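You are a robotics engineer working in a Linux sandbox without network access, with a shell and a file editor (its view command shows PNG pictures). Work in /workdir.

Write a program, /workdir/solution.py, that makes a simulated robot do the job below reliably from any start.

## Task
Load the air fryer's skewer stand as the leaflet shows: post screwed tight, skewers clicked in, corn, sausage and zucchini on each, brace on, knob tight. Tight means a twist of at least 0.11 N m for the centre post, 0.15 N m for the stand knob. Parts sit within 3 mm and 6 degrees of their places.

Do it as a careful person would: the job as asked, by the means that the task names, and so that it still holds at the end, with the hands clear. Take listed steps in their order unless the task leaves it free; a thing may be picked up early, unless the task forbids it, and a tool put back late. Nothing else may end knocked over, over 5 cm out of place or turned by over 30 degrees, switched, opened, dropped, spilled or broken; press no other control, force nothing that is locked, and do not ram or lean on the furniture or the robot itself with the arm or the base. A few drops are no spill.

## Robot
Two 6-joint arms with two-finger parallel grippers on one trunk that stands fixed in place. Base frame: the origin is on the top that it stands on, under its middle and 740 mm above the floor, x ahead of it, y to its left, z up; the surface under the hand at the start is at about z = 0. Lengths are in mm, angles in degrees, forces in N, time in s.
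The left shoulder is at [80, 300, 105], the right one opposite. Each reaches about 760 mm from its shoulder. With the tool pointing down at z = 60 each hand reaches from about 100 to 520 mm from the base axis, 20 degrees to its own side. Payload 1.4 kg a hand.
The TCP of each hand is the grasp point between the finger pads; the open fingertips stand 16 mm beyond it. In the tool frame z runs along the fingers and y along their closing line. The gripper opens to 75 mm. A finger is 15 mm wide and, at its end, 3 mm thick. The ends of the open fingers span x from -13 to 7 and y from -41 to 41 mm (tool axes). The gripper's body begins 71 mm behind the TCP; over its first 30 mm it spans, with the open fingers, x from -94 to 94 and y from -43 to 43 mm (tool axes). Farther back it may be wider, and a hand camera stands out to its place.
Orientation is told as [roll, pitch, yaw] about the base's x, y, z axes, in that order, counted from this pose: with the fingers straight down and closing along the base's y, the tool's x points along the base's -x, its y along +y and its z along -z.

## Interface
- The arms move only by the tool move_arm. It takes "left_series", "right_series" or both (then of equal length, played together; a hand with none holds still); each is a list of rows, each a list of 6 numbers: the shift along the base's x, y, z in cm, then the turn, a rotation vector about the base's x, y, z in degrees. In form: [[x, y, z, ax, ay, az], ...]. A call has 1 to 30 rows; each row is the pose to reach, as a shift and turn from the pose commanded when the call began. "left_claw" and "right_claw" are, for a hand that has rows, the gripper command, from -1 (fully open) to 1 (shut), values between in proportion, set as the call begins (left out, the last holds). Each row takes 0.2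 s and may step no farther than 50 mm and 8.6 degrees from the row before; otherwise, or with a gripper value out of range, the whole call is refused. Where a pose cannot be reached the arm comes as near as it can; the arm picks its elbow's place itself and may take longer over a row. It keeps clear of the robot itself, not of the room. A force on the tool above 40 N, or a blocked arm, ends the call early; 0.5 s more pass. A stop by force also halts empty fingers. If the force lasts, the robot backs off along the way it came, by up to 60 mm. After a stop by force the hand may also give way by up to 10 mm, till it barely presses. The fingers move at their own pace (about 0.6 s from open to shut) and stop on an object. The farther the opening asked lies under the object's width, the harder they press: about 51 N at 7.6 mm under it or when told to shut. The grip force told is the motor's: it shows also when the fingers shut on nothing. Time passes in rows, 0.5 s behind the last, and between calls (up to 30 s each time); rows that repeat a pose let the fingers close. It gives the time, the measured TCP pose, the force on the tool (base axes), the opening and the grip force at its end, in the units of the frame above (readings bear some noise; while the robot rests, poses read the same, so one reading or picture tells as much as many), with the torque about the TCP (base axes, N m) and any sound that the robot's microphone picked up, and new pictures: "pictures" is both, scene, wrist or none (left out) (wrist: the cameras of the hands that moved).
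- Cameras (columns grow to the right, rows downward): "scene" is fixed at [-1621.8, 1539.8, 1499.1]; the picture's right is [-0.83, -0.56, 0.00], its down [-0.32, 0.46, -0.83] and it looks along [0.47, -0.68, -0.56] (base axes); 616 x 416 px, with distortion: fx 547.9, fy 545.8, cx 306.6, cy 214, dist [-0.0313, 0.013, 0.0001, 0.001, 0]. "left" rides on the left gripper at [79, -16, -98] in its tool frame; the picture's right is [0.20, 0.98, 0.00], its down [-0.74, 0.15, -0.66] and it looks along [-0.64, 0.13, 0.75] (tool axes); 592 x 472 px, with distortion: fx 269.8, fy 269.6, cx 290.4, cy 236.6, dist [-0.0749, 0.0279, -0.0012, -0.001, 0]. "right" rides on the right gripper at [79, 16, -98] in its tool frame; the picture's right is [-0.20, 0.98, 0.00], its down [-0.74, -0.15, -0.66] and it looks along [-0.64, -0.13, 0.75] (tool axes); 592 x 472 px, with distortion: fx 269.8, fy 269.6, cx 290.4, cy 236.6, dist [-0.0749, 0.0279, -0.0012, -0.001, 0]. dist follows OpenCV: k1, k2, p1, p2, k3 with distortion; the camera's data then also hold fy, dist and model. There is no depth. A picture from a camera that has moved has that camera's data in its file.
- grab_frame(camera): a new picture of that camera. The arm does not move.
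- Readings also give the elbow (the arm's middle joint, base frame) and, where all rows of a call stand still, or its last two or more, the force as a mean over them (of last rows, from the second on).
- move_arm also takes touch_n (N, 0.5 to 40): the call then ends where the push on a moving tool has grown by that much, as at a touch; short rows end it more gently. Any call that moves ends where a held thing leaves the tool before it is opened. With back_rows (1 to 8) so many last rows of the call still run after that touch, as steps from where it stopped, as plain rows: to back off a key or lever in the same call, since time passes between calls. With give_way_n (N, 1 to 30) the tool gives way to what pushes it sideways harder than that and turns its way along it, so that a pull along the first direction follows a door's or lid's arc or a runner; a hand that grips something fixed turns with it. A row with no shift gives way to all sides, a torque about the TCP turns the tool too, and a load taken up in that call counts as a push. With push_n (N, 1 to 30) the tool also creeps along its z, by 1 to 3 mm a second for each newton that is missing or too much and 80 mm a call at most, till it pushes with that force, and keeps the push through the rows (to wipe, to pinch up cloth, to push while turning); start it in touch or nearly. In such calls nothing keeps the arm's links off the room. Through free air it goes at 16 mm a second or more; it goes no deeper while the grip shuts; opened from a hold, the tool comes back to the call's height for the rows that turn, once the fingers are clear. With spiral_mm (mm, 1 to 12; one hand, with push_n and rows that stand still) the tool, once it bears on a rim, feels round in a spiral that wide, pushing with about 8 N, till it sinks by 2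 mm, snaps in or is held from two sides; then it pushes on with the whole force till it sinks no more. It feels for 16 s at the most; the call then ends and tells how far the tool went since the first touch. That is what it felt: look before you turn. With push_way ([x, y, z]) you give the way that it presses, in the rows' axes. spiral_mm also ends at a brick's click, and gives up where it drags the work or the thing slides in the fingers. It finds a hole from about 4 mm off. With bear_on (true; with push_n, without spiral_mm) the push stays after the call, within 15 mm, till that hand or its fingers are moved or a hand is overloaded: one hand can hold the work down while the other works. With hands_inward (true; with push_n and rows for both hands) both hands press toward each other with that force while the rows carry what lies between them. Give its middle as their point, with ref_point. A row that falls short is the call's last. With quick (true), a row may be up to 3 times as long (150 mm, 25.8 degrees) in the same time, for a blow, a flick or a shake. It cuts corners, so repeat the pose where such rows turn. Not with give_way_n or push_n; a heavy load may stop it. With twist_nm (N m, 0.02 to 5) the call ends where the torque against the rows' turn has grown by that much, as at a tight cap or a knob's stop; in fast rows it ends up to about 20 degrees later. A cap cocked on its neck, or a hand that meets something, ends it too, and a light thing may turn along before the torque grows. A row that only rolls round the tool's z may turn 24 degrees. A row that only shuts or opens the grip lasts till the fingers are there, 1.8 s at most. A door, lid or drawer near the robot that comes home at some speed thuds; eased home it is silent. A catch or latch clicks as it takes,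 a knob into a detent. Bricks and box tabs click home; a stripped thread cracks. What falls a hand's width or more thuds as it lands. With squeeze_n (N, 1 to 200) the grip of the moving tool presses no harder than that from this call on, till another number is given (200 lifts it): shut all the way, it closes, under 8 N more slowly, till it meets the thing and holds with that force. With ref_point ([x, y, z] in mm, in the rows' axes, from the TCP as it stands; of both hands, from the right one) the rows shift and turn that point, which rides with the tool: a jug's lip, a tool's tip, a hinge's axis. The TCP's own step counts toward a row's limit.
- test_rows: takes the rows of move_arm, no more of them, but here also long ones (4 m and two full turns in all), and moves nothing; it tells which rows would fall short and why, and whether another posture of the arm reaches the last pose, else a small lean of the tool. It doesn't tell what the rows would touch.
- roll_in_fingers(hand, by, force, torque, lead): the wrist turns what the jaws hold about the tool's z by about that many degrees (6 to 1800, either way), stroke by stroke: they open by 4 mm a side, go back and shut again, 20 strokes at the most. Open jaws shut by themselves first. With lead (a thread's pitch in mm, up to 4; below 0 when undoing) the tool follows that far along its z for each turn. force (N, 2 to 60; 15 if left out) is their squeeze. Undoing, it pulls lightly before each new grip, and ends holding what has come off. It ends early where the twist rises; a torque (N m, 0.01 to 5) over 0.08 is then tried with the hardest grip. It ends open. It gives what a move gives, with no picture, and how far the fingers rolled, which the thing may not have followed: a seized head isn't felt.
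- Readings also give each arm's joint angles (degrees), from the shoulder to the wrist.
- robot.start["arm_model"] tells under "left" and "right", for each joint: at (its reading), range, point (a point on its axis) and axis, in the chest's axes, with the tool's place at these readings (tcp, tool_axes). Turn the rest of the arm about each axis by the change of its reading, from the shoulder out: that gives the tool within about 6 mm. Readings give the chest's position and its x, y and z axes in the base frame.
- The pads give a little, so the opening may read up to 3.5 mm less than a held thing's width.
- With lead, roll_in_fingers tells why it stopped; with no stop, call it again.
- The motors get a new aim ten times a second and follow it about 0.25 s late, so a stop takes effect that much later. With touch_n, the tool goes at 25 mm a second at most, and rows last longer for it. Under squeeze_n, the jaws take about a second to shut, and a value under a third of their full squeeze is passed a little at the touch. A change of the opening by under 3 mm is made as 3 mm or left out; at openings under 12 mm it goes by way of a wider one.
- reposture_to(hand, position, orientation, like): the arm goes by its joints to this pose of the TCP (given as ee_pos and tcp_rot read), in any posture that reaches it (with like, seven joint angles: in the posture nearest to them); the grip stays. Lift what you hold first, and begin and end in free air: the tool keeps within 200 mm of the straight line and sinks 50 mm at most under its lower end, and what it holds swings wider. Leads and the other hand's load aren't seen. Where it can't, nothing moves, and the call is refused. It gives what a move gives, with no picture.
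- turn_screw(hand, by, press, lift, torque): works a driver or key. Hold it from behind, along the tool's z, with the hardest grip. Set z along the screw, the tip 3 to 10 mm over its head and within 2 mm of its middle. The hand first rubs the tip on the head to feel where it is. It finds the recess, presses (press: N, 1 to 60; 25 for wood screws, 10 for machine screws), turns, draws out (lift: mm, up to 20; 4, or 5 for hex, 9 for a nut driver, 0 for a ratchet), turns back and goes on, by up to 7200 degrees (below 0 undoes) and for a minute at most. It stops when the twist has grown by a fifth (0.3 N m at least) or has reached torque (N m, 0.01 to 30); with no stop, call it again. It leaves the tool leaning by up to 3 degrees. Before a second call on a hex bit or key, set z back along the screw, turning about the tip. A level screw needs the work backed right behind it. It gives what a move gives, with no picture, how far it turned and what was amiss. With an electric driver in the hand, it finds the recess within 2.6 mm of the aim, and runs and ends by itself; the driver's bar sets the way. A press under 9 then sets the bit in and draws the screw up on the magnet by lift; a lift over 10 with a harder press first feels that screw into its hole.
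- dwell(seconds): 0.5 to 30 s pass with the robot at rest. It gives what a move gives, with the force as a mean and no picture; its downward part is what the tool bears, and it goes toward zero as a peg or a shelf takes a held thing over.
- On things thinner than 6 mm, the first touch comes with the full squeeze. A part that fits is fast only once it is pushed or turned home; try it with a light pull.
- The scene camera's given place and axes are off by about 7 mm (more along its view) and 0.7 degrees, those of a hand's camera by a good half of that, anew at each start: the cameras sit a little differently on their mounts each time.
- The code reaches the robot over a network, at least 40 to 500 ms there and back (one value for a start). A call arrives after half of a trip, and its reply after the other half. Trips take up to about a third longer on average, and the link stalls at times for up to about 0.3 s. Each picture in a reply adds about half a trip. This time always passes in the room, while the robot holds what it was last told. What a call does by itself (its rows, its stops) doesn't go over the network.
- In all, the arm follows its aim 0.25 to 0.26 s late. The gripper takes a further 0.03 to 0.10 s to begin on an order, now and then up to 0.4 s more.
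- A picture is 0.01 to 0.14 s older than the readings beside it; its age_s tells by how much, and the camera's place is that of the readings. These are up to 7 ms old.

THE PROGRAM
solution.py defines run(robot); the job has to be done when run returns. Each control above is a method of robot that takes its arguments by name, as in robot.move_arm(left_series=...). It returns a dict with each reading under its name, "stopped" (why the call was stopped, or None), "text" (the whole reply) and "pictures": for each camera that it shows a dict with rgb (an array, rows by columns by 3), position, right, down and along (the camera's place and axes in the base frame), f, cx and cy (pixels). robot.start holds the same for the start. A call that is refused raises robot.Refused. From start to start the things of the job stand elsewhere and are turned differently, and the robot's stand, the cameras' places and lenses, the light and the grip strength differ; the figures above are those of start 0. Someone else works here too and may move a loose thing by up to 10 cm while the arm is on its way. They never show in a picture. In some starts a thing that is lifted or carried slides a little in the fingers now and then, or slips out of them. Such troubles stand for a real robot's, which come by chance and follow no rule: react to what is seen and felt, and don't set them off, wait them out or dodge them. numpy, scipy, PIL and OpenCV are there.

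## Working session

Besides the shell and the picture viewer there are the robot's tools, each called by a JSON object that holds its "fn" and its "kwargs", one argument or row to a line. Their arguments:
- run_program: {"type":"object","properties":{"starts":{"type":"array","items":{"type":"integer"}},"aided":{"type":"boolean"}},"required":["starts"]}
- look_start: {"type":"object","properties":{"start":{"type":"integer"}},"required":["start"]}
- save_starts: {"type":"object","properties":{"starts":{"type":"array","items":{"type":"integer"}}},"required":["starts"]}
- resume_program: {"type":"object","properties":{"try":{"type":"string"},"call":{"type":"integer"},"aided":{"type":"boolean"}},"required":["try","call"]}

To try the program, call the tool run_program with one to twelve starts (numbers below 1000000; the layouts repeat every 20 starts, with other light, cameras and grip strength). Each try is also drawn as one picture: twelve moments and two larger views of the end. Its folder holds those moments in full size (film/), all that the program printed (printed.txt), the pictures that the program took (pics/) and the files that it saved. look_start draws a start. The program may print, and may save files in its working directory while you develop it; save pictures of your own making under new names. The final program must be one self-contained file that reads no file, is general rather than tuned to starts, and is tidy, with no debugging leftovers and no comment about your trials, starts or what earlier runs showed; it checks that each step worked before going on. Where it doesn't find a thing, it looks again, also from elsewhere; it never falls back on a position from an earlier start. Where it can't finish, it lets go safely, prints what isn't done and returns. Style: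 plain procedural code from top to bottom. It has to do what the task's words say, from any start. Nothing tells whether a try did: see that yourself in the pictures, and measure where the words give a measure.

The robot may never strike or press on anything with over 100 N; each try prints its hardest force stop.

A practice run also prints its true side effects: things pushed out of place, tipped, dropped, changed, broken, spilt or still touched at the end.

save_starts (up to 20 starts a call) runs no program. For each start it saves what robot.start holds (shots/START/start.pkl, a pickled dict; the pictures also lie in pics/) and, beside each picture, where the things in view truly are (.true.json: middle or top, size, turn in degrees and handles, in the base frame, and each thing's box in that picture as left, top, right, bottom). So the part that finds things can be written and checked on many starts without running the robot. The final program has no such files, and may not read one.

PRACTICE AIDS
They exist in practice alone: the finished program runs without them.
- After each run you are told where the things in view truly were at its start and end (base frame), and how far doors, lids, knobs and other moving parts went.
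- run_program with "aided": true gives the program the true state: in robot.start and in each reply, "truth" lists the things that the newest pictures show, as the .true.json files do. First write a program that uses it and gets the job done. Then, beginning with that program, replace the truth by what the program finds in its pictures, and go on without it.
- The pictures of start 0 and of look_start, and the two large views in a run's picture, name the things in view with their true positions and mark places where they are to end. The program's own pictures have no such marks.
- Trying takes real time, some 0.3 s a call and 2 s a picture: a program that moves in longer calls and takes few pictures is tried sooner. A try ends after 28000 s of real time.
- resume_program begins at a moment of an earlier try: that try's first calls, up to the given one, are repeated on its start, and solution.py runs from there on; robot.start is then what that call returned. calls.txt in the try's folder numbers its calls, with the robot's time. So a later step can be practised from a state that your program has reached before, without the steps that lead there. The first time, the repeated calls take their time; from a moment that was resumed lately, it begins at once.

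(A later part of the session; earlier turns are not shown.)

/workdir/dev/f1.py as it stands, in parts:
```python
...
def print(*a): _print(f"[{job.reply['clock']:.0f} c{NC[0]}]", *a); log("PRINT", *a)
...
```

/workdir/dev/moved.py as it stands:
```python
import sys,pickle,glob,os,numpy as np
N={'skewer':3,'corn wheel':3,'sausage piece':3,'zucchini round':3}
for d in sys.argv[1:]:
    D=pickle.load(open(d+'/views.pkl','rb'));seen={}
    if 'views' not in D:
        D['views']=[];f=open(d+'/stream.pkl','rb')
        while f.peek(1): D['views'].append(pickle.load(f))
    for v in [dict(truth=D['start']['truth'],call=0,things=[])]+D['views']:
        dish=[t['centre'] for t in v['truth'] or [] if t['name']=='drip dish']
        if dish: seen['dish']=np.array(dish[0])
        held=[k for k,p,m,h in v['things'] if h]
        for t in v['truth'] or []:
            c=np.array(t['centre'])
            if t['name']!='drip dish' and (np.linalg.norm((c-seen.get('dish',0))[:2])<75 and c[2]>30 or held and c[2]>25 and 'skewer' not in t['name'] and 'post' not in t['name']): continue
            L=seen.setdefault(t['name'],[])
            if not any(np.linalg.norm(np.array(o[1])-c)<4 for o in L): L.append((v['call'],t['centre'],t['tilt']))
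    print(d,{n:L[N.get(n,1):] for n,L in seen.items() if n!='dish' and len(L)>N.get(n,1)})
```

{"fn": "run_program", "kwargs": {
  "starts": [113,114,115,116,117,118,119,122],
  "aided": true
}}

```text
start 113: the program ran to its end; ended at 2237 s after 915 calls; force stops 0; side effects: none; picture: runs/025_start113/film.png
truly, at the start (base frame, mm): drip dish middle [311.0, 4.0, 9.0], turned -85.0 degrees; corn wheel middle [258.0, -189.0, 19.0], turned -84.0 degrees; corn wheel middle [323.0, -259.0, 19.0], turned -132.0 degrees; corn wheel middle [406.0, -277.0, 19.0], turned 43.0 degrees; sausage piece middle [327.0, -188.0, 19.0], turned 53.0 degrees; sausage piece middle [325.0, -385.0, 15.0], turned 144.0 degrees; zucchini round middle [255.0, -261.0, 19.0], turned -70.0 degrees; zucchini round middle [422.0, -413.0, 9.0], turned 87.0 degrees; zucchini round middle [406.0, -140.0, 17.0], turned 33.0 degrees; three-armed brace middle [279.0, 332.0, 16.0], turned 7.0 degrees; centre post middle [370.0, 159.0, 66.0], turned -90.0 degrees; skewer middle [370.0, 291.0, 61.0], turned -90.0 degrees; skewer middle [370.0, 247.0, 61.0], turned -90.0 degrees; skewer middle [370.0, 203.0, 61.0], turned -90.0 degrees; vegetable board middle [325.0, -260.0, 5.0], turned -90.0 degrees; skewer board middle [320.0, 225.0, 12.0], turned -90.0 degrees
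truly, at the end (base frame, mm): drip dish middle [311.0, 4.0, 9.0], turned -85.0 degrees; corn wheel middle [289.0, -43.0, 39.0], turned -62.0 degrees; corn wheel middle [281.0, 45.0, 39.0], turned -44.0 degrees; corn wheel middle [364.0, 8.0, 39.0], turned 54.0 degrees; sausage piece middle [282.0, 46.0, 57.0], turned -84.0 degrees; sausage piece middle [362.0, 9.0, 57.0], turned 82.0 degrees; sausage piece middle [289.0, -43.0, 57.0], turned -115.0 degrees; zucchini round middle [363.0, 9.0, 75.0], turned -16.0 degrees; zucchini round middle [281.0, 45.0, 75.0], turned -135.0 degrees; zucchini round middle [290.0, -43.0, 75.0], turned 45.0 degrees; three-armed brace middle [323.0, 6.0, 96.0], turned -84.0 degrees; centre post middle [311.0, 4.0, 61.0], turned -57.0 degrees; skewer middle [363.0, 9.0, 56.0], turned -173.0 degrees; skewer middle [281.0, 46.0, 56.0], turned -65.0 degrees; skewer middle [289.0, -44.0, 56.0], turned 173.0 degrees; stand knob middle [311.0, 3.0, 111.0], turned 110.0 degrees
[993 c413] corn: the corn is not seen in the fingers
[2229 c912] The skewer stand is loaded.

start 114: the program ran to its end; ended at 2009 s after 833 calls; force stops 0; side effects: none; picture: runs/025_start114/film.png
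truly, at the start (base frame, mm): drip dish middle [315.0, 8.0, 9.0], turned -85.0 degrees; corn wheel middle [258.0, -189.0, 19.0], turned -84.0 degrees; corn wheel middle [358.0, -289.0, 19.0], turned 100.0 degrees; corn wheel middle [426.0, -336.0, 19.0], turned -105.0 degrees; sausage piece middle [327.0, -188.0, 19.0], turned 53.0 degrees; sausage piece middle [298.0, -349.0, 19.0], turned 156.0 degrees; zucchini round middle [321.0, -428.0, 9.0], turned -44.0 degrees; zucchini round middle [393.0, -149.0, 19.0], turned -35.0 degrees; three-armed brace middle [293.0, 255.0, 16.0], turned -90.0 degrees; centre post middle [370.0, 159.0, 66.0], turned -90.0 degrees; skewer middle [370.0, 291.0, 61.0], turned -90.0 degrees; skewer middle [370.0, 247.0, 61.0], turned -90.0 degrees; skewer middle [370.0, 203.0, 61.0], turned -90.0 degrees; vegetable board middle [325.0, -260.0, 5.0], turned -90.0 degrees; skewer board middle [320.0, 225.0, 12.0], turned -90.0 degrees; skewer stand leaflet middle [582.0, 38.0, 133.0], turned -92.0 degrees
truly, at the end (base frame, mm): drip dish middle [315.0, 8.0, 9.0], turned -87.0 degrees; corn wheel middle [293.0, -39.0, 39.0], turned -62.0 degrees; corn wheel middle [367.0, 12.0, 39.0], turned 102.0 degrees; corn wheel middle [286.0, 52.0, 39.0], turned 78.0 degrees; sausage piece middle [293.0, -38.0, 57.0], turned -115.0 degrees; sausage piece middle [367.0, 12.0, 57.0], turned 95.0 degrees; sausage piece middle [287.0, 52.0, 57.0], turned -29.0 degrees; zucchini round middle [287.0, 52.0, 75.0], turned -8.0 degrees; zucchini round middle [293.0, -38.0, 75.0], turned 37.0 degrees; zucchini round middle [368.0, 11.0, 75.0], turned -44.0 degrees; three-armed brace middle [329.0, 9.0, 96.0], turned -86.0 degrees; centre post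 middle [315.0, 8.0, 61.0], turned -56.0 degrees; skewer middle [286.0, 52.0, 56.0], turned -62.0 degrees; skewer middle [292.0, -38.0, 56.0], turned 135.0 degrees; skewer middle [367.0, 11.0, 56.0], turned -16.0 degrees; stand knob middle [315.0, 8.0, 111.0], turned 144.0 degrees
[2002 c830] The skewer stand is loaded.

start 115: the program ran to its end; ended at 2879 s after 1178 calls; force stops 0; side effects: none; picture: runs/025_start115/film.png
truly, at the start (base frame, mm): drip dish middle [256.0, -84.0, 9.0], turned -93.0 degrees; corn wheel middle [208.0, -239.0, 19.0], turned -84.0 degrees; corn wheel middle [315.0, -460.0, 9.0], turned 22.0 degrees; corn wheel middle [283.0, -339.0, 19.0], turned 20.0 degrees; sausage piece middle [364.0, -297.0, 19.0], turned 118.0 degrees; zucchini round middle [391.0, -456.0, 9.0], turned -102.0 degrees; zucchini round middle [337.0, -218.0, 19.0], turned -82.0 degrees; three-armed brace middle [215.0, 311.0, 11.0], turned 18.0 degrees; skewer middle [320.0, 241.0, 61.0], turned -90.0 degrees; skewer middle [320.0, 197.0, 61.0], turned -90.0 degrees; skewer middle [320.0, 153.0, 61.0], turned -90.0 degrees; stand knob middle [360.0, 112.0, 19.0], turned 179.0 degrees; vegetable board middle [275.0, -310.0, 5.0], turned -90.0 degrees; skewer board middle [270.0, 175.0, 12.0], turned -90.0 degrees; skewer stand leaflet middle [505.0, -54.0, 133.0], turned -91.0 degrees; basil plant middle [575.0, -661.0, 125.0], turned -90.0 degrees
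truly, at the end (base frame, mm): drip dish middle [256.0, -84.0, 9.0], turned -93.0 degrees; corn wheel middle [228.0, -126.0, 39.0], turned -27.0 degrees; corn wheel middle [234.0, -38.0, 39.0], turned -179.0 degrees; corn wheel middle [308.0, -87.0, 39.0], turned 59.0 degrees; sausage piece middle [308.0, -86.0, 57.0], turned -104.0 degrees; sausage piece middle [233.0, -38.0, 57.0], turned -179.0 degrees; sausage piece middle [228.0, -126.0, 57.0], turned 163.0 degrees; zucchini round middle [233.0, -38.0, 75.0], turned 39.0 degrees; zucchini round middle [307.0, -87.0, 75.0], turned -45.0 degrees; zucchini round middle [228.0, -129.0, 75.0], turned -127.0 degrees; three-armed brace middle [251.0, -72.0, 96.0], turned 27.0 degrees; centre post middle [256.0, -84.0, 61.0], turned -72.0 degrees; skewer middle [308.0, -87.0, 56.0], turned -172.0 degrees; skewer middle [233.0, -38.0, 56.0], turned -93.0 degrees; skewer middle [228.0, -128.0, 56.0], turned 151.0 degrees; stand knob middle [256.0, -84.0, 111.0], turned 125.0 degrees
[956 c385] corn: the fingers missed the corn
[1105 c453] corn: the corn is not where it was
[1275 c532] corn: the fingers missed the corn
[2168 c907] zucchini: the zucchini did not go in
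[2870 c1175] The skewer stand is loaded.

start 116: the program ran to its end; ended at 1912 s after 828 calls; force stops 0; side effects: none; picture: runs/025_start116/film.png
truly, at the start (base frame, mm): drip dish middle [275.0, -71.0, 9.0], turned -89.0 degrees; corn wheel middle [217.0, -237.0, 19.0], turned -84.0 degrees; corn wheel middle [283.0, -306.0, 19.0], turned -131.0 degrees; corn wheel middle [369.0, -351.0, 19.0], turned -58.0 degrees; sausage piece middle [286.0, -234.0, 19.0], turned 54.0 degrees; sausage piece middle [304.0, -438.0, 14.0], turned -7.0 degrees; zucchini round middle [287.0, -378.0, 19.0], turned 114.0 degrees; zucchini round middle [366.0, -214.0, 19.0], turned -162.0 degrees; centre post middle [320.0, 109.0, 66.0], turned -90.0 degrees; skewer middle [320.0, 241.0, 61.0], turned -90.0 degrees; skewer middle [320.0, 197.0, 61.0], turned -90.0 degrees; skewer middle [320.0, 153.0, 61.0], turned -90.0 degrees; stand knob middle [364.0, 97.0, 19.0], turned 167.0 degrees; vegetable board middle [285.0, -306.0, 5.0], turned -89.0 degrees; skewer board middle [270.0, 175.0, 12.0], turned -90.0 degrees; skewer stand leaflet middle [525.0, -75.0, 133.0], turned -87.0 degrees
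truly, at the end (base frame, mm): drip dish middle [278.0, -68.0, 9.0], turned -91.0 degrees; corn wheel middle [251.0, -112.0, 39.0], turned 139.0 degrees; corn wheel middle [330.0, -69.0, 39.0], turned -95.0 degrees; corn wheel middle [253.0, -24.0, 39.0], turned 29.0 degrees; sausage piece middle [253.0, -23.0, 57.0], turned -155.0 degrees; sausage piece middle [330.0, -69.0, 57.0], turned 101.0 degrees; sausage piece middle [250.0, -112.0, 57.0], turned 121.0 degrees; zucchini round middle [253.0, -22.0, 75.0], turned 30.0 degrees; zucchini round middle [331.0, -69.0, 75.0], turned 150.0 degrees; zucchini round middle [251.0, -112.0, 75.0], turned -174.0 degrees; three-armed brace middle [271.0, -80.0, 96.0], turned 148.0 degrees; centre post middle [278.0, -68.0, 61.0], turned -63.0 degrees; skewer middle [330.0, -70.0, 56.0], turned -178.0 degrees; skewer middle [253.0, -23.0, 56.0], turned -71.0 degrees; skewer middle [251.0, -113.0, 56.0], turned 147.0 degrees; stand knob middle [278.0, -68.0, 111.0], turned -179.0 degrees
[1904 c825] The skewer stand is loaded.

start 117: the program ran to its end; ended at 2442 s after 880 calls; force stops 0; side effects: none; picture: runs/025_start117/film.png
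truly, at the start (base frame, mm): drip dish middle [295.0, 81.0, 9.0], turned -97.0 degrees; corn wheel middle [258.0, -89.0, 19.0], turned -84.0 degrees; corn wheel middle [323.0, -159.0, 19.0], turned -132.0 degrees; corn wheel middle [416.0, -224.0, 19.0], turned -139.0 degrees; sausage piece middle [327.0, -88.0, 19.0], turned 53.0 degrees; sausage piece middle [416.0, -320.0, 9.0], turned -59.0 degrees; zucchini round middle [255.0, -161.0, 19.0], turned -70.0 degrees; zucchini round middle [299.0, -328.0, 9.0], turned -84.0 degrees; zucchini round middle [394.0, -89.0, 19.0], turned 172.0 degrees; three-armed brace middle [265.0, 406.0, 16.0], turned 17.0 degrees; centre post middle [370.0, 259.0, 66.0], turned -90.0 degrees; skewer middle [370.0, 391.0, 61.0], turned -90.0 degrees; skewer middle [370.0, 347.0, 61.0], turned -90.0 degrees; skewer middle [370.0, 303.0, 61.0], turned -90.0 degrees; stand knob middle [285.0, 263.0, 19.0], turned 90.0 degrees; skewer board middle [320.0, 325.0, 12.0], turned -90.0 degrees
truly, at the end (base frame, mm): drip dish middle [296.0, 81.0, 9.0], turned -97.0 degrees; corn wheel middle [276.0, 129.0, 39.0], turned -24.0 degrees; corn wheel middle [348.0, 74.0, 39.0], turned -150.0 degrees; corn wheel middle [264.0, 40.0, 39.0], turned -89.0 degrees; sausage piece middle [264.0, 40.0, 57.0], turned 150.0 degrees; sausage piece middle [347.0, 75.0, 57.0], turned 44.0 degrees; sausage piece middle [276.0, 130.0, 57.0], turned 10.0 degrees; zucchini round middle [348.0, 75.0, 75.0], turned -69.0 degrees; zucchini round middle [276.0, 130.0, 75.0], turned 1.0 degrees; zucchini round middle [265.0, 40.0, 75.0], turned -135.0 degrees; three-armed brace middle [308.0, 80.0, 96.0], turned -98.0 degrees; centre post middle [296.0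, 81.0, 61.0], turned -46.0 degrees; skewer middle [347.0, 75.0, 56.0], turned -175.0 degrees; skewer middle [276.0, 129.0, 56.0], turned -68.0 degrees; skewer middle [264.0, 40.0, 56.0], turned 124.0 degrees; stand knob middle [296.0, 81.0, 111.0], turned 137.0 degrees
[1023 c375] corn: the corn did not come up
[2434 c877] The skewer stand is loaded.

start 118: the program ran to its end; ended at 1052 s after 406 calls; force stops 0; side effects: none; picture: runs/025_start118/film.png
truly, at the start (base frame, mm): drip dish middle [265.0, 69.0, 9.0], turned -90.0 degrees; corn wheel middle [208.0, -139.0, 19.0], turned -84.0 degrees; corn wheel middle [357.0, -335.0, 16.0], turned -79.0 degrees; sausage piece middle [286.0, -321.0, 19.0], turned -148.0 degrees; zucchini round middle [122.0, -84.0, 9.0], turned 177.0 degrees; zucchini round middle [360.0, -88.0, 17.0], turned -167.0 degrees; three-armed brace middle [214.0, 384.0, 15.0], turned 145.0 degrees; centre post middle [329.0, 215.0, 66.0], turned -88.0 degrees; skewer middle [324.0, 347.0, 61.0], turned -88.0 degrees; skewer middle [325.0, 303.0, 61.0], turned -88.0 degrees; skewer middle [327.0, 259.0, 61.0], turned -88.0 degrees; skewer board middle [276.0, 279.0, 12.0], turned -88.0 degrees; vegetable board middle [275.0, -210.0, 5.0], turned -90.0 degrees; skewer stand leaflet middle [531.0, 69.0, 133.0], turned -84.0 degrees; basil plant middle [575.0, -561.0, 125.0], turned -90.0 degrees
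truly, at the end (base frame, mm): drip dish middle [205.0, 32.0, 9.0], turned -92.0 degrees; corn wheel middle [208.0, -139.0, 19.0], turned -84.0 degrees; corn wheel middle [357.0, -335.0, 16.0], turned -79.0 degrees; zucchini round middle [122.0, -84.0, 9.0], turned 177.0 degrees; three-armed brace middle [214.0, 384.0, 15.0], turned 145.0 degrees; centre post middle [299.0, 260.0, 25.0], turned -155.0 degrees; skewer middle [325.0, 303.0, 61.0], turned -88.0 degrees; skewer middle [327.0, 259.0, 61.0], turned -88.0 degrees; stand knob middle [244.0, 216.0, 19.0], turned 92.0 degrees; skewer board middle [276.0, 279.0, 12.0], turned -88.0 degrees; vegetable board middle [275.0, -210.0, 5.0], turned -90.0 degrees; basil plant middle [575.0, -561.0, 125.0], turned -90.0 degrees
[340 c135] post: the other hand does not see the stand
[385 c152] post: the stand is not where it was
[425 c169] post: the stand is not where it was
[718 c276] post: the other hand does not see the stand
[762 c293] post: the stand is not where it was
[802 c310] post: the stand is not where it was
[1016 c404] post: no post is to be seen
[1016 c404] Stopped: the post could not be mounted. Not mounted: post, skewer, skewer, skewer, corn, corn, corn, sausage, sausage, sausage, zucchini, zucchini, zucchini, brace, knob.

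start 119: the program ran to its end; ended at 2816 s after 1196 calls; force stops 0; side effects: none; picture: runs/025_start119/film.png
truly, at the start (base frame, mm): drip dish middle [311.0, -16.0, 9.0], turned -87.0 degrees; corn wheel middle [323.0, -259.0, 19.0], turned -132.0 degrees; corn wheel middle [445.0, -327.0, 16.0], turned 138.0 degrees; sausage piece middle [327.0, -188.0, 19.0], turned 53.0 degrees; sausage piece middle [424.0, -246.0, 19.0], turned -21.0 degrees; zucchini round middle [387.0, -433.0, 9.0], turned 112.0 degrees; zucchini round middle [394.0, -189.0, 19.0], turned 172.0 degrees; three-armed brace middle [356.0, 382.0, 6.0], turned -92.0 degrees; centre post middle [370.0, 159.0, 66.0], turned -90.0 degrees; skewer middle [370.0, 291.0, 61.0], turned -90.0 degrees; skewer middle [370.0, 247.0, 61.0], turned -90.0 degrees; skewer middle [370.0, 203.0, 61.0], turned -90.0 degrees; stand knob middle [285.0, 163.0, 19.0], turned 90.0 degrees; vegetable board middle [325.0, -260.0, 5.0], turned -90.0 degrees; skewer board middle [320.0, 225.0, 12.0], turned -90.0 degrees; skewer stand leaflet middle [565.0, 25.0, 133.0], turned -93.0 degrees
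truly, at the end (base frame, mm): drip dish middle [311.0, -16.0, 9.0], turned -87.0 degrees; corn wheel middle [283.0, 27.0, 39.0], turned -22.0 degrees; corn wheel middle [364.0, -14.0, 39.0], turned -142.0 degrees; corn wheel middle [288.0, -62.0, 39.0], turned -131.0 degrees; sausage piece middle [283.0, 27.0, 57.0], turned 95.0 degrees; sausage piece middle [364.0, -14.0, 57.0], turned 13.0 degrees; sausage piece middle [288.0, -62.0, 57.0], turned -55.0 degrees; zucchini round middle [364.0, -14.0, 75.0], turned -49.0 degrees; zucchini round middle [284.0, 27.0, 75.0], turned -162.0 degrees; zucchini round middle [287.0, -63.0, 75.0], turned -155.0 degrees; three-armed brace middle [324.0, -18.0, 110.0], turned -95.0 degrees; centre post middle [311.0, -16.0, 61.0], turned -56.0 degrees; stand knob middle [285.0, 163.0, 19.0], turned 90.0 degrees; vegetable board middle [325.0, -260.0, 5.0], turned -90.0 degrees; skewer board middle [319.0, 225.0, 12.0], turned -90.0 degrees
[1893 c742] brace: the brace is not home
[2034 c809] brace: the brace is not where it was
[2171 c878] brace: no brace is to be seen
[2302 c948] brace: no brace is to be seen
[2484 c1033] brace: the brace is not where it was
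[2648 c1117] brace: the brace is not where it was
[2786 c1194] brace: no brace is to be seen
[2786 c1194] Stopped: the brace could not be mounted. Not mounted: brace, knob.

start 122: the program ran to its end; ended at 2292 s after 907 calls; force stops 0; side effects: none; picture: runs/025_start122/film.png
truly, at the start (base frame, mm): drip dish middle [298.0, -79.0, 9.0], turned -95.0 degrees; corn wheel middle [258.0, -239.0, 19.0], turned -84.0 degrees; corn wheel middle [364.0, -455.0, 9.0], turned -43.0 degrees; corn wheel middle [332.0, -381.0, 19.0], turned 82.0 degrees; sausage piece middle [261.0, -456.0, 9.0], turned 22.0 degrees; sausage piece middle [346.0, -231.0, 19.0], turned 65.0 degrees; sausage piece middle [320.0, -314.0, 19.0], turned -111.0 degrees; zucchini round middle [255.0, -311.0, 19.0], turned -70.0 degrees; zucchini round middle [443.0, -453.0, 9.0], turned -93.0 degrees; zucchini round middle [427.0, -228.0, 19.0], turned 57.0 degrees; three-armed brace middle [272.0, 248.0, 16.0], turned -126.0 degrees; centre post middle [370.0, 109.0, 66.0], turned -90.0 degrees; skewer middle [370.0, 241.0, 61.0], turned -90.0 degrees; skewer middle [370.0, 197.0, 61.0], turned -90.0 degrees; skewer middle [370.0, 153.0, 61.0], turned -90.0 degrees; stand knob middle [415.0, 72.0, 15.0], turned 109.0 degrees
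truly, at the end (base frame, mm): drip dish middle [297.0, -80.0, 9.0], turned -94.0 degrees; corn wheel middle [267.0, -123.0, 39.0], turned -70.0 degrees; corn wheel middle [274.0, -32.0, 39.0], turned 111.0 degrees; corn wheel middle [350.0, -84.0, 39.0], turned 167.0 degrees; sausage piece middle [275.0, -32.0, 57.0], turned 37.0 degrees; sausage piece middle [268.0, -123.0, 57.0], turned 50.0 degrees; sausage piece middle [349.0, -83.0, 57.0], turned -61.0 degrees; zucchini round middle [276.0, -32.0, 75.0], turned 28.0 degrees; zucchini round middle [349.0, -84.0, 75.0], turned -43.0 degrees; zucchini round middle [267.0, -123.0, 75.0], turned 18.0 degrees; three-armed brace middle [310.0, -81.0, 96.0], turned -96.0 degrees; centre post middle [297.0, -80.0, 61.0], turned -46.0 degrees; skewer middle [349.0, -84.0, 56.0], turned -34.0 degrees; skewer middle [275.0, -33.0, 56.0], turned -43.0 degrees; skewer middle [268.0, -122.0, 56.0], turned -109.0 degrees; stand knob middle [297.0, -80.0, 111.0], turned 99.0 degrees
[629 c255] skewer: the skewer did not click in
[741 c297] skewer: the skewer did not click in
[2283 c904] The skewer stand is loaded.
```

```bash
cd /workdir; python3 dev/moved.py runs/025* | cut -c1-330; echo 118; grep -v -E "found|not allowed|CHECK|SURVEY|real " runs/025_start118/log.txt | sed -E 's/dq \[[^]]*\] //; s/T \[[^]]*\]//; s/  +/ /g' | cut -c1-130 | head -34; echo 119; dev/L 025_start119 708 760 140
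```

```text
runs/025_start113 {}
runs/025_start114 {}
runs/025_start115 {'zucchini round': [(918, [234.0, -410.0, 241.0], 19)]}
runs/025_start116 {'drip dish': [(224, [278.0, -68.0, 9.0], 0)]}
runs/025_start117 {}
runs/025_start118 {'drip dish': [(88, [205.0, 32.0, 9.0], 0)], 'centre post': [(145, [228.0, 421.0, 235.0], 21), (330, [299.0, 260.0, 25.0], 99)]}
runs/025_start119 {}
runs/025_start122 {'skewer': [(265, [210.0, 427.0, 252.0], 12), (307, [214.0, 426.0, 260.0], 13)]}
118
[314 c122] plan left post 14.7 tilt 10 of 135
[314 c123] seen post 0.46 0.37 [332.6 229.66 13.8 ] lean 0.3 h -0.0 | true [333. 231. 66.] z 13.0 tilt 0 yaw -88.0
[329 c128] gripped F [-1.1, 0.1, 0.0] w 20.7 g 50.0
[340 c134] own stand dish 0.93 [207.29 47.79 -0.47] lean 0.1 h -1.2 | true [208. 48. 9.] z 0.0 tilt 0 yaw -92.0
[340 c135] side stand dish 0.05 [210.02 49.83 -3.12] lean 0.0 h -1.2 | true [208. 48. 9.] z 0.0 tilt 0 yaw -92.0
[340 c135] PRINT post: the other hand does not see the stand
[385 c152] own stand dish 0.07 [203.16 4.04 3.57] lean 0.0 h -1.6 | true [208. 48. 9.] z 0.0 tilt 0 yaw -92.0
[385 c152] PRINT post: the stand is not where it was
[425 c169] own stand dish 0.08 [202.69 4.3 3.69] lean 0.0 h -1.6 | true [208. 48. 9.] z 0.0 tilt 0 yaw -92.0
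[425 c169] PRINT post: the stand is not where it was
[484 c192] inspect post 0.19 0.07 -1.43 [207.32 49.11 6.54] lean 0.5 h -1.6 | true [333. 231. 66.] z 13.0 tilt 0 yaw -88.0
[691 c263] plan left post 14.7 tilt 10 of 124
[691 c264] seen post 0.44 0.4 [332.56 229.22 13.54] lean 0.4 h -0.0 | true [329. 232. 66.] z 13.0 tilt 0 yaw -88.0
[706 c269] gripped F [-0.3, -0.7, 1.4] w 20.4 g 50.4
[718 c275] own stand dish 0.92 [207.37 47.83 -0.3 ] lean 0.1 h -1.3 | true [207. 48. 9.] z 0.0 tilt 0 yaw -92.0
[718 c276] side stand dish 0.04 [202.72 53.07 0.7 ] lean 0.0 h 1.6 | true [207. 48. 9.] z 0.0 tilt 0 yaw -92.0
[718 c276] PRINT post: the other hand does not see the stand
[762 c293] own stand dish 0.05 [203.25 4.47 3.41] lean 0.0 h -2.5 | true [207. 48. 9.] z 0.0 tilt 0 yaw -92.0
[762 c293] PRINT post: the stand is not where it was
[802 c310] own stand dish 0.07 [202.07 5.07 3.27] lean 0.0 h -1.0 | true [207. 48. 9.] z 0.0 tilt 0 yaw -92.0
[802 c310] PRINT post: the stand is not where it was
[861 c333] inspect post 0.22 0.08 -3.08 [207.31 48.18 5.26] lean 0.2 h -1.5 | true [299. 276. 25.] z 2.0 tilt 99 yaw -155.0
[1016 c404] PRINT post: no post is to be seen
[1016 c404] PRINT Stopped: the post could not be mounted. Not mounted: post, skewer, skewer, skewer, corn, corn, corn, sausage, sa
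119
[1804 c710] held brace 0.51 [322.25 -14.28 118.6 ] lean 0.4 h 3.2 | true [340. -20. 121.] z 110.0 tilt 5 yaw -95.0
[1804 c710] slid brace [-0.18 -0.12 0.11 0.05 0.25 -0.15]
[1804 c710] offset [ 2.26 -4.52 27.98 -0.42 0.06 -0.39] change [ 2.71 2.56 -3.43 -0.55 0.14 -0.1 ]
[1816 c715] held brace 0.51 [322.28 -9.43 117.49] lean 0.8 h 3.7 | true [339. -15. 121.] z 110.0 tilt 4 yaw -94.0
[1816 c715] slid brace [ 1.64 -0.16 -0.85 0.16 -0.19 -0.01]
[1816 c715] offset [ 2.06 1.01 27.32 0.37 -0.3 0.15] change [ 0.12 -1.85 -2.01 0.47 0.09 -0.15]
[1843 c722] enter [ 0.21 3.89 26.47 -0.68 -0.78 0.13] F [-2.1, 3.5, 7.2] w 25.1 g 54.3
[1845 c725] held brace 0.51 [319.96 -9.13 117.23] lean 0.7 h 3.3 | true [338. -13. 120.] z 110.0 tilt 4 yaw -94.0
[1845 c725] slid brace [ 0.33 -0.18 -0.15 -0.14 -0.17 -0.29]
[1845 c725] offset [ 3.96 2.86 27.05 0.42 -0.07 -0.06] change [ 0.75 -4.43 -2.55 0.3 -0.15 -0.28]
[1858 c730] held brace 0.48 [315.83 -12.13 117.62] lean 0.5 h 3.2 | true [335. -15. 120.] z 110.0 tilt 4 yaw -94.0
[1858 c730] slid brace [-0.08 0.07 0.13 0.02 0.08 -0.02]
[1858 c730] offset [ 0.56 0.81 27.17 0.14 -0. 0.1 ] change [-0.92 -1.06 -1.5 0.16 -0.06 0.01]
[1884 c737] enter [-2.69 3.56 20.34 0.13 -0.21 0.16] F [0.4, -1.1, 1.3] w 25.1 g 54.8
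[1889 c739] down [-0.62 0.53 17.42 -0.56 -1.78 -0.4 ] F [-4.1, 2.9, 8.0] w 25.1 g 55.7
[1893 c742] inspect brace 0.34 0.16 15.72 [316.37 -13.6 106.6 ] lean 0.2 h 3.5 | true [330. -16. 110.] z 104.0 tilt 0 yaw -95.0
[1893 c742] PRINT brace: the brace is not home
[1921 c754] inspect brace 0.48 0.14 15.43 [317.29 -13.44 106.67] lean 0.4 h 2.8 | true [330. -16. 110.] z 104.0 tilt 0 yaw -95.0
```

```bash
cd /workdir; grep -H slid runs/025*/log.txt | python3 -c "
import sys,re,numpy as np
for l in sys.stdin:
    p=l.split();v=np.array([float(x) for x in re.findall(r'-?\d+\.?\d*',l[l.index('slid'):])])
    if np.linalg.norm(v[:3])>4 or np.linalg.norm(v[3:5])>3.5: print(l[14:17],p[1],p[3],v)
"; echo 113; dev/L 025_start113 400 430 140; echo 117;  dev/L 025_start117 365 390 140
```

```text
113 c570] sausage [-1.18  1.71  3.95 -0.09 -0.03 -0.21]
113 c708] zucchini [ 1.42  0.77  2.4   2.57 -2.63  0.06]
114 c284] skewer [-1.83  5.71 -6.82  0.    0.    0.56]
114 c289] skewer [ 1.84 -4.83 -4.96  0.   -0.   -0.02]
114 c541] sausage [-1.57 -0.45  4.54 -0.19  0.31 -0.12]
114 c645] zucchini [-1.45  0.11  4.13 -0.03 -0.09  0.11]
115 c285] skewer [-0.1   0.65  4.24  0.01  0.01 -0.03]
116 c520] sausage [-0.69  0.52  2.69 -3.73 -0.02 -0.02]
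117 c736] brace [ 0.75 -0.7  -1.98 -2.46 -2.86  0.05]
119 c559] zucchini [-2.42 -0.03  3.34 -0.   -0.06  0.01]
119 c668] brace [-4.88  1.31  1.96  2.36  3.17 -0.11]
119 c673] brace [-0.41  0.65  0.52  3.75  3.51  0.22]
119 c705] brace [-1.77  0.89  1.51  2.93  4.59 -1.14]
122 c273] skewer [ 0.74 -1.67  1.71 -5.14 -2.65 -0.06]
122 c278] skewer [-1.07  1.88 -0.47  9.59  5.71  0.03]
122 c283] skewer [ 0.28 -0.4  -0.12 -4.66 -2.48 -0.15]
122 c630] zucchini [-1.42  0.47  4.31 -0.14 -0.26 -0.01]
113
[964 c400] gripped F [0.9, 0.8, -0.5] w 43.2 g 4.5
[981 c408] held corn 0.61 [286.76 37.97 131.1 ] lean 1.0 h 92.5 | true [288. 36. 139.] z 129.0 tilt 1 yaw -40.0
[981 c408] slid corn [-1.28 0.11 2.67 0.02 0.13 -0.02]
[981 c408] offset [ -1.91 -4.9 100.57 -0.56 -1.07 -0.84] change [ 2.06 4.93 21.5 -0.71 1.07 -0.73]
[993 c411] !! move_arm stopped in row 12 (right hand): the held thing left the tool; the commanded pose is now the measured one {'stopped in
[993 c413] held corn 0.25 [278.85 34.38 111.99] lean 0.3 h 92.6 | true [283. 37. 39.] z 30.0 tilt 0 yaw -44.0
[993 c413] PRINT corn: the corn is not seen in the fingers
[1029 c429] inspect corn 0.87 0.62 1.68 [282.14 41.12 30.71] lean 0.6 h 2.6 | true [283. 37. 39.] z 30.0 tilt 0 yaw -44.0
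117
[1008 c369] plan right corn 10.5 tilt 20 of 153
[1008 c370] seen corn 0.64 0.47 [262.76 -91.69 10.29] lean 0.0 h -0.0 | true [260. -92. 19.] z 10.0 tilt 0 yaw -84.0
[1019 c374] gripped F [0.6, -0.2, -0.3] w 43.5 g 10.1
[1023 c375] !! move_arm stopped in row 9 (right hand): the held thing left the tool; the commanded pose is now the measured one {'stopped in
[1023 c375] PRINT corn: the corn did not come up
[1055 c388] inspect corn 0.41 0.08 57.64 [278.95 124.58 84.38] lean 0.8 h -7.7 | true [351. 70. 39.] z 30.0 tilt 0 yaw -149.0
```

```bash
cd /workdir && ls && wc -l src/*.py && cat build.sh && cat src/10_base.py src/15_shapes.py
```

```text
__pycache__
build.sh
dev
pics
runs
shots
solution.py
src
start0
  214 src/10_base.py
  149 src/15_shapes.py
  203 src/20_move.py
  244 src/30_see.py
  163 src/40_calibrate.py
  207 src/50_survey.py
  307 src/60_handle.py
  140 src/70_mount.py
   97 src/90_run.py
 1724 total
#!/bin/bash
cd /workdir
cat src/*.py > solution.py
if [ -n "$1" ]; then cat dev/hook.py >> solution.py; for f in "$@"; do cat dev/$f.py >> solution.py; done; fi
python3 -m py_compile solution.py && wc -l solution.py
"""Loads the air fryer's skewer stand: post, skewers, corn, sausage, zucchini, brace, knob.

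Lengths are in mm, angles in degrees, forces in N. A pose is a 4 x 4 matrix. A thing's own frame
has its origin in the middle of its underside and z along its axis.
"""
from contextlib import suppress
from functools import lru_cache
from itertools import count as counter
from types import SimpleNamespace as Record

import cv2
import numpy as np
from numpy.linalg import inv as inverse
from scipy.ndimage import binary_fill_holes, grey_dilation
from scipy.optimize import least_squares
from scipy.spatial import ConvexHull
from scipy.spatial.transform import Rotation

UP = np.array([0.0, 0.0, 1.0])
TOOL_DOWN = np.diag([-1.0, 1.0, -1.0])
JOINTS = [0, 1, 3, 4, 5, 6]
JOINT_FRICTION = np.array([0.27, 0.62, 0.52, 0.40, 0.38, 0.42])
JOINT_STIFFNESS = np.array([80.0, 80.0, 80.0, 10.0, 10.0, 10.0])
WIGGLE = JOINT_FRICTION * [1, 1, -1, 1, 1, 1]
LEAST_BEND = 6.0
FULL_OPENING = 75.0
NUMBERS = counter()

job = Record()


class Setback(Exception):
    """A step did not work out."""


def expect(condition, trouble):
    if not condition:
        raise Setback(trouble)


# ---------------------------------------------------------------- poses

def turn(vector):
    return cv2.Rodrigues(np.radians(np.array(vector, float)))[0]


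def turn_of(axes):
    return Rotation.from_matrix(axes).as_rotvec(degrees=True)


def frame(place=(0, 0, 0), axes=np.eye(3)):
    pose = np.eye(4)
    pose[:3, :3], pose[:3, 3] = axes, place
    return pose


def carry(pose, points):
    return np.asarray(points, float) @ pose[:3, :3].T + pose[:3, 3]


def shifted(pose, shift):
    return frame(pose[:3, 3] + shift, pose[:3, :3])


def stepped(pose, step):
    """The pose shifted and turned by six numbers given in its own axes."""
    return pose @ frame(step[:3], turn(step[3:]))


def step_between(start, end):
    change = inverse(start) @ end
    return np.r_[change[:3, 3], turn_of(change[:3, :3])]


def unit(vector):
    return vector / np.maximum(np.linalg.norm(vector, axis=-1, keepdims=True), 1e-9)


def cross(a, b):
    return np.array([a[1] * b[2] - a[2] * b[1], a[2] * b[0] - a[0] * b[2], a[0] * b[1] - a[1] * b[0]])


def angle_about(axis, start, end):
    return np.degrees(np.arctan2(axis @ cross(start, end), start @ end - (axis @ start) * (axis @ end)))


def lean(pose):
    return np.degrees(np.arccos(np.clip(pose[2, 2], -1, 1)))


def heading_of(pose):
    return np.degrees(np.arctan2(pose[1, 0] - pose[0, 1], pose[0, 0] + pose[1, 1]))


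def ring(count):
    angles = np.arange(count) * 2 * np.pi / count
    return np.c_[np.cos(angles), np.sin(angles), np.zeros(count)]


def tool_axes(heading, tilt):
    """Fingers pointing down, tilted forward by tilt towards the heading."""
    return turn([0, 0, heading]) @ turn([0, -tilt, 0]) @ TOOL_DOWN


# ---------------------------------------------------------------- arm kinematics

def make_arm(side):
    start = job.robot.start
    model = start["arm_model"][side]
    chest = np.array(start["chest position"])
    arm = Record(side=side, sign=1 if side == "left" else -1, held=None, grip=None, source=None, sway=0.0)
    arm.offset, arm.base, arm.sightings = np.zeros(6), frame(), []
    arm.at = np.array(model["at"])[JOINTS]
    arm.limits = np.array(model["range"])[JOINTS]
    arm.axes = unit(np.array(model["axis"])[JOINTS])
    arm.points = np.array(model["point"])[JOINTS] + chest
    arm.limits[2, 0] = arm.at[2] - angle_about(arm.axes[1], *np.diff(arm.points[1:4], axis=0)) + LEAST_BEND
    arm.home = frame(model["tcp"] + chest, Rotation.from_matrix(np.transpose(model["tool_axes"])).as_matrix())
    arm.wrist = arm.points[5] + arm.axes[5] * (arm.axes[5] @ (arm.points[4] - arm.points[5]))
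    arm.command = read_pose(arm)
    picture = start["pictures"][side]
    camera_axes = Rotation.from_matrix(np.transpose([picture[k] for k in ("right", "down", "along")]))
    arm.mount = inverse(read_pose(arm)) @ frame(picture["position"], camera_axes.as_matrix())
    return arm


def links(arm, angles):
    """How each link has moved from the model's posture."""
    moved, chain = np.eye(4), []
    for axis, point, change in zip(arm.axes, arm.points, angles - arm.at):
        rotation = turn(axis * change)
        moved = moved @ frame(point - rotation @ point, rotation)
        chain.append(moved)
    return chain


def forward(arm, angles):
    return links(arm, angles)[-1] @ arm.home


def true_pose(arm, angles):
    """Where the tool truly is at some joint readings, going by the calibration."""
    return arm.base @ forward(arm, angles + arm.offset)


def joint_angles(arm, pose):
    """The elbow-up joint angles for a tool pose; beyond the arm's length, the elbow is straight."""
    axes, points = arm.axes, arm.points
    moved = pose @ inverse(arm.home)
    wrist = carry(moved, arm.wrist)
    swing = angle_about(axes[0], arm.wrist - points[0], wrist - points[0])
    back = turn(-swing * axes[0])
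    wrist, rotation = back @ (wrist - points[0]) + points[0], back @ moved[:3, :3]
    pitch = angle_about(axes[1], cross(axes[1], axes[5]), cross(axes[1], rotation @ axes[5]))
    rotation = turn(-pitch * axes[1]) @ rotation
    bend = angle_about(axes[4], axes[5], rotation @ axes[5])
    roll = angle_about(axes[5], axes[4], turn(-bend * axes[4]) @ rotation @ axes[4])
    span = wrist + turn(pitch * axes[1]) @ (points[3] - arm.wrist) - points[1]
    upper, fore = points[2] - points[1], points[3] - points[2]
    cosine = (span @ span - upper @ upper - fore @ fore) / (2 * np.sqrt((upper @ upper) * (fore @ fore)))
    elbow = np.degrees(np.arccos(np.clip(cosine, -1, 1))) - angle_about(axes[1], upper, fore)
    shoulder = angle_about(axes[1], upper + turn(elbow * axes[1]) @ fore, span)
    return arm.at + [swing, shoulder, elbow, (pitch - shoulder - elbow + 180) % 360 - 180, bend, roll]


def joint_room(arm, angles):
    return min((angles - arm.limits[:, 0]).min(), (arm.limits[:, 1] - angles).min())


def solve(arm, pose, room=3.0):
    """The joint readings that truly bring the tool to a pose, or None if out of reach."""
    angles = joint_angles(arm, inverse(arm.base) @ pose)
    if min(joint_room(arm, angles - arm.offset), angles[2] - arm.limits[2, 0]) < room:
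        return None
    return angles - arm.offset


def posture_for(arm, pose):
    angles = solve(arm, pose, 0.5)
    expect(angles is not None, f"the {arm.side} arm cannot reach that far")
    return angles


def read_pose(arm):
    rotation = Rotation.from_euler("xyz", job.reply[arm.side + "_tcp_rot"], degrees=True)
    return frame(job.reply[arm.side + "_ee_pos"], rotation.as_matrix() @ TOOL_DOWN)


def read_angles(arm):
    return joint_angles(arm, read_pose(arm))


def tool_pose(arm):
    return true_pose(arm, read_angles(arm))


def other_arm(arm):
    return job.right if arm is job.left else job.left


def bearing(arm, place):
    return np.degrees(np.arctan2(*(place - arm.points[0])[1::-1]))


def opening(arm):
    return job.reply[arm.side + "_gripper_width"]


def deflection(arm, angles, force, point):
    """How far the soft joints must be commanded ahead for the tool to exert a force at a point."""
    chain = [arm.base @ link for link in links(arm, angles + arm.offset)]
    torques = [(link[:3, :3] @ axis) @ cross(point - carry(link, origin), force) / 1000
               for link, axis, origin in zip(chain, arm.axes, arm.points)]
    return np.degrees(torques / JOINT_STIFFNESS)


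# ---------------------------------------------------------------- shapes of the things

ANY, BRIGHT, BLUE = 0, 1, 2
TINTS = np.array([[0.0, 0.0, 0.0], [0.6, 0.6, 0.52], [-0.68, -0.04, 0.73]])
SOCKET_TOP = 18.0
SPOKES = 52.0 * ring(3)
FOOD_HEIGHT = 18.0
FOODS = ("corn", "sausage", "zucchini")


def circle(x, y, radius, z, tint=ANY):
    """An edge as rows of point, tangent and tint: the colour that grows to its right (or fades, if negative)."""
    outward = ring(int(10 + 1.3 * radius))
    return np.c_[outward * radius + [x, y, z], np.cross(UP, outward), np.full(len(outward), tint)]


def line(start, end, tint=ANY, spacing=3.0):
    start, end = np.array(start, float), np.array(end, float)
    count = max(2, int(np.linalg.norm(end - start) / spacing))
    points = np.linspace(start, end, count + 2)[1:-1]
    return np.c_[points, np.tile(unit(end - start), (count, 1)), np.full(count, tint)]


def skin(x, y, radius, low, high):
    """Points on the wall and the ends of an upright cylinder."""
    wall = ring(int(4 + radius)) * radius
    layers = [wall + [x, y, z] for z in np.linspace(low, high, 2 + int((high - low) / 6))]
    return np.vstack(layers + [wall[::2] * 0.5 + [x, y, z] for z in (low, high)])


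def make_shape(drums, edges=(), solids=(), cloud=None, slabs=()):
    """Drums (x, y, radius, low, high, bevel) show their rims and sides; solids only stand in the way."""
    cores = [(x, y, radius - bevel, low + bevel, high - bevel) for x, y, radius, low, high, bevel in drums]
    rims = [circle(x, y, radius, z) for x, y, radius, low, high in cores for z in (low, high) if radius > 2.5]
    cloud = np.vstack([skin(*solid[:5]) for solid in [*drums, *solids]]) if cloud is None else cloud
    return Record(drums=drums, edges=np.vstack(rims + list(edges)), solids=cores + list(solids), cloud=cloud,
                  slabs=slabs, height=cloud[:, 2].max(), radius=np.hypot(cloud[:, 0], cloud[:, 1]).max())


def dish_shape():
    sockets = np.vstack([SPOKES, [0, 0, 0]])
    edges = [circle(0, 0, 90, 15.5, -BLUE)] + [circle(x, y, 11.1, SOCKET_TOP, -BRIGHT) for x, y, _ in sockets]
    solids = [(x, y, 11, 0, SOCKET_TOP) for x, y, _ in sockets]
    rim = [ring(94) * 89 + z * UP for z in (8, 15.5)]
    return make_shape([], edges, solids, np.vstack([skin(*solid) for solid in solids] + rim))


def brace_shape():
    drums = [(0, 0, 13, 0, 12, 0.3)] + [(x, y, 9, 0, 5, 0.3) for x, y, _ in SPOKES]
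    edges = [circle(0, 0, 3.5, 12)] + [circle(x, y, 3, 5) for x, y, _ in SPOKES]
    for outward in ring(3):
        for side in (-1, 1):
            edges.append(line(*[outward * r + side * 5.5 * cross(UP, outward) + 3 * UP for r in (13, 44)]))
    return make_shape(drums, edges, [(x, y, 5, 0, 3) for r in (18, 28, 38) for x, y, _ in ring(3) * r])


def food_shape(radius):
    return make_shape([(0, 0, radius, 0, FOOD_HEIGHT, 0.7)], [circle(0, 0, 3.5, FOOD_HEIGHT)])


def leaflet_shape():
    corners = np.array([[0, 210, 0], [0, -210, 0], [96, -210, 265], [96, 210, 265]], float)
    edges = [line(a, b, -BRIGHT, 10) for a, b in zip(corners, np.roll(corners, -1, 0))]
    rows = [*np.linspace(corners[:2], corners[:1:-1], 20), corners[:2] + [192, 0, 0]]
    return make_shape([], edges, cloud=np.vstack([np.linspace(a, b, 29) for a, b in rows]))


def board_shape(*slabs):
    """Level boards, each as its middle and half its size; the lower one is brighter than the table."""
    edges, cloud = [], []
    for k, (middle, half) in enumerate(slabs):
        corners = middle + np.array([[1, -1, 1], [1, 1, 1], [-1, 1, 1], [-1, -1, 1]]) * half
        for a, b in zip(corners, np.roll(corners, -1, 0)):
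            inset = unit(b - a) * (1 if k else 14)
            edges.append(line(a + inset, b - inset, ANY if k else -BRIGHT, 6))
            cloud.append(line(a, b, spacing=5)[:, :3])
    return make_shape([], edges, cloud=np.vstack(cloud), slabs=slabs)


def finger_shape():
    """The outline of the open fingers as the hand's own camera sees it."""
    corners = np.array([[7.09, 21.96, -51.22], [7.34, 6.44, -14.61], [7, 1.89, 12.5], [7, -0.89, 11.64],
                        [-4.31, -0.8, 12.12], [-23.74, -0.33, -10], [-60.25, 2.4, -50]]) + [0, FULL_OPENING / 2, 0]
    sides = [corners, corners[::-1] * [1, -1, 1]]
    return make_shape([], [line(a, b, BRIGHT, 2.5) for side in sides for a, b in zip(side, side[1:])], cloud=corners)


SHAPES = {
    "dish": dish_shape(),
    "post": make_shape([(0, 0, 3, 0, 10, 0), (0, 0, 8, 10, 13, 0.3), (0, 0, 5, 13, 62, 0),
                        (0, 0, 11, 62, 82, 0.3), (0, 0, 3, 82, 106, 0)]),
    "skewer": make_shape([(0, 0, 9, 10, 22, 0.7), (0, 0, 1.8, 22, 90, 0)],
                         solids=[(0, 0, 3, 0, 10), (0, 0, 1, 90, 96)]),
    "corn": food_shape(22),
    "sausage": food_shape(17),
    "zucchini": food_shape(20),
    "brace": brace_shape(),
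    "knob": make_shape([(0, 0, 15, 0, 18, 0.7)]),
    "leaflet": leaflet_shape(),
    "vegetable board": board_shape(([0, 0, 5], [110, 115, 5])),
    "skewer board": board_shape(([0, 0, 5], [95, 100, 5]), ([50, 0, 16.5], [15, 85, 6.5])),
    "unseen": make_shape([], [circle(0, 0, 1, 0)], cloud=np.zeros((1, 3)),
                         slabs=[([0, 0, 0], [900, 900, 135]), ([1350, 0, 0], [900, 900, 900])]),
    "fingers": finger_shape(),
}


def make_thing(kind, pose):
    return Record(number=next(NUMBERS), kind=kind, pose=pose, mounted=False, score=0.0)


def cloud_of(things):
    return np.vstack([carry(thing.pose, SHAPES[thing.kind].cloud) for thing in things] + [np.zeros((0, 3))])


FINGER_FRONT = np.array([[6.0, 3.0, 15.5], [6.0, 8.5, -10.0], [6.0, 25.0, -50.0], [6.0, 25.0, -69.0]])
FINGER_BACK = np.array([[-7.0, 0.0, 16.0], [-24.5, 0.0, -10.0], [-50.0, 0.0, -50.0], [-94.0, 0.0, -69.0]])


def box(xs, ys, zs):
    return np.array([[x, y, z] for x in xs for y in ys for z in zs], float)


def convex(corners):
    hull = ConvexHull(corners)
    corners = hull.points[hull.vertices]
    middle = (corners.min(0) + corners.max(0)) / 2
    return Record(corners=corners, faces=np.unique(hull.equations.round(4), axis=0), middle=middle,
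                  radius=np.linalg.norm(corners - middle, axis=1).max())


@lru_cache(maxsize=None)
def gripper_solids(width):
    """The fingers and the gripper's front as convex solids in the tool frame."""
    pieces = [[[x, side * (width / 2 + y), front[2]]
               for front, back in zip(FINGER_FRONT[k:k + 2], FINGER_BACK[k:k + 2])
               for x in (front[0], back[0]) for y in (0, front[1])] for side in (-1, 1) for k in range(3)]
    return [convex(corners) for corners in pieces + [box((-94, 7), (-50, 50), (-63, -102))]]


def hand_solids(arm, width, kind=None, grip=None):
    """The whole hand, with a thing of some kind held at the pose grip in the tool frame."""
    solids = gripper_solids(round(width)) + [convex(box((-84, -10), (-34, 34), (-102, -215))),
                                             convex(carry(arm.mount, box((-24, 24), (-24, 24), (-28, 2))))]
    for x, y, radius, low, high in SHAPES[kind].solids if kind else ():
        solids.append(convex(carry(grip, np.vstack([ring(8) * radius + [x, y, z] for z in (low, high)]))))
    return solids
```

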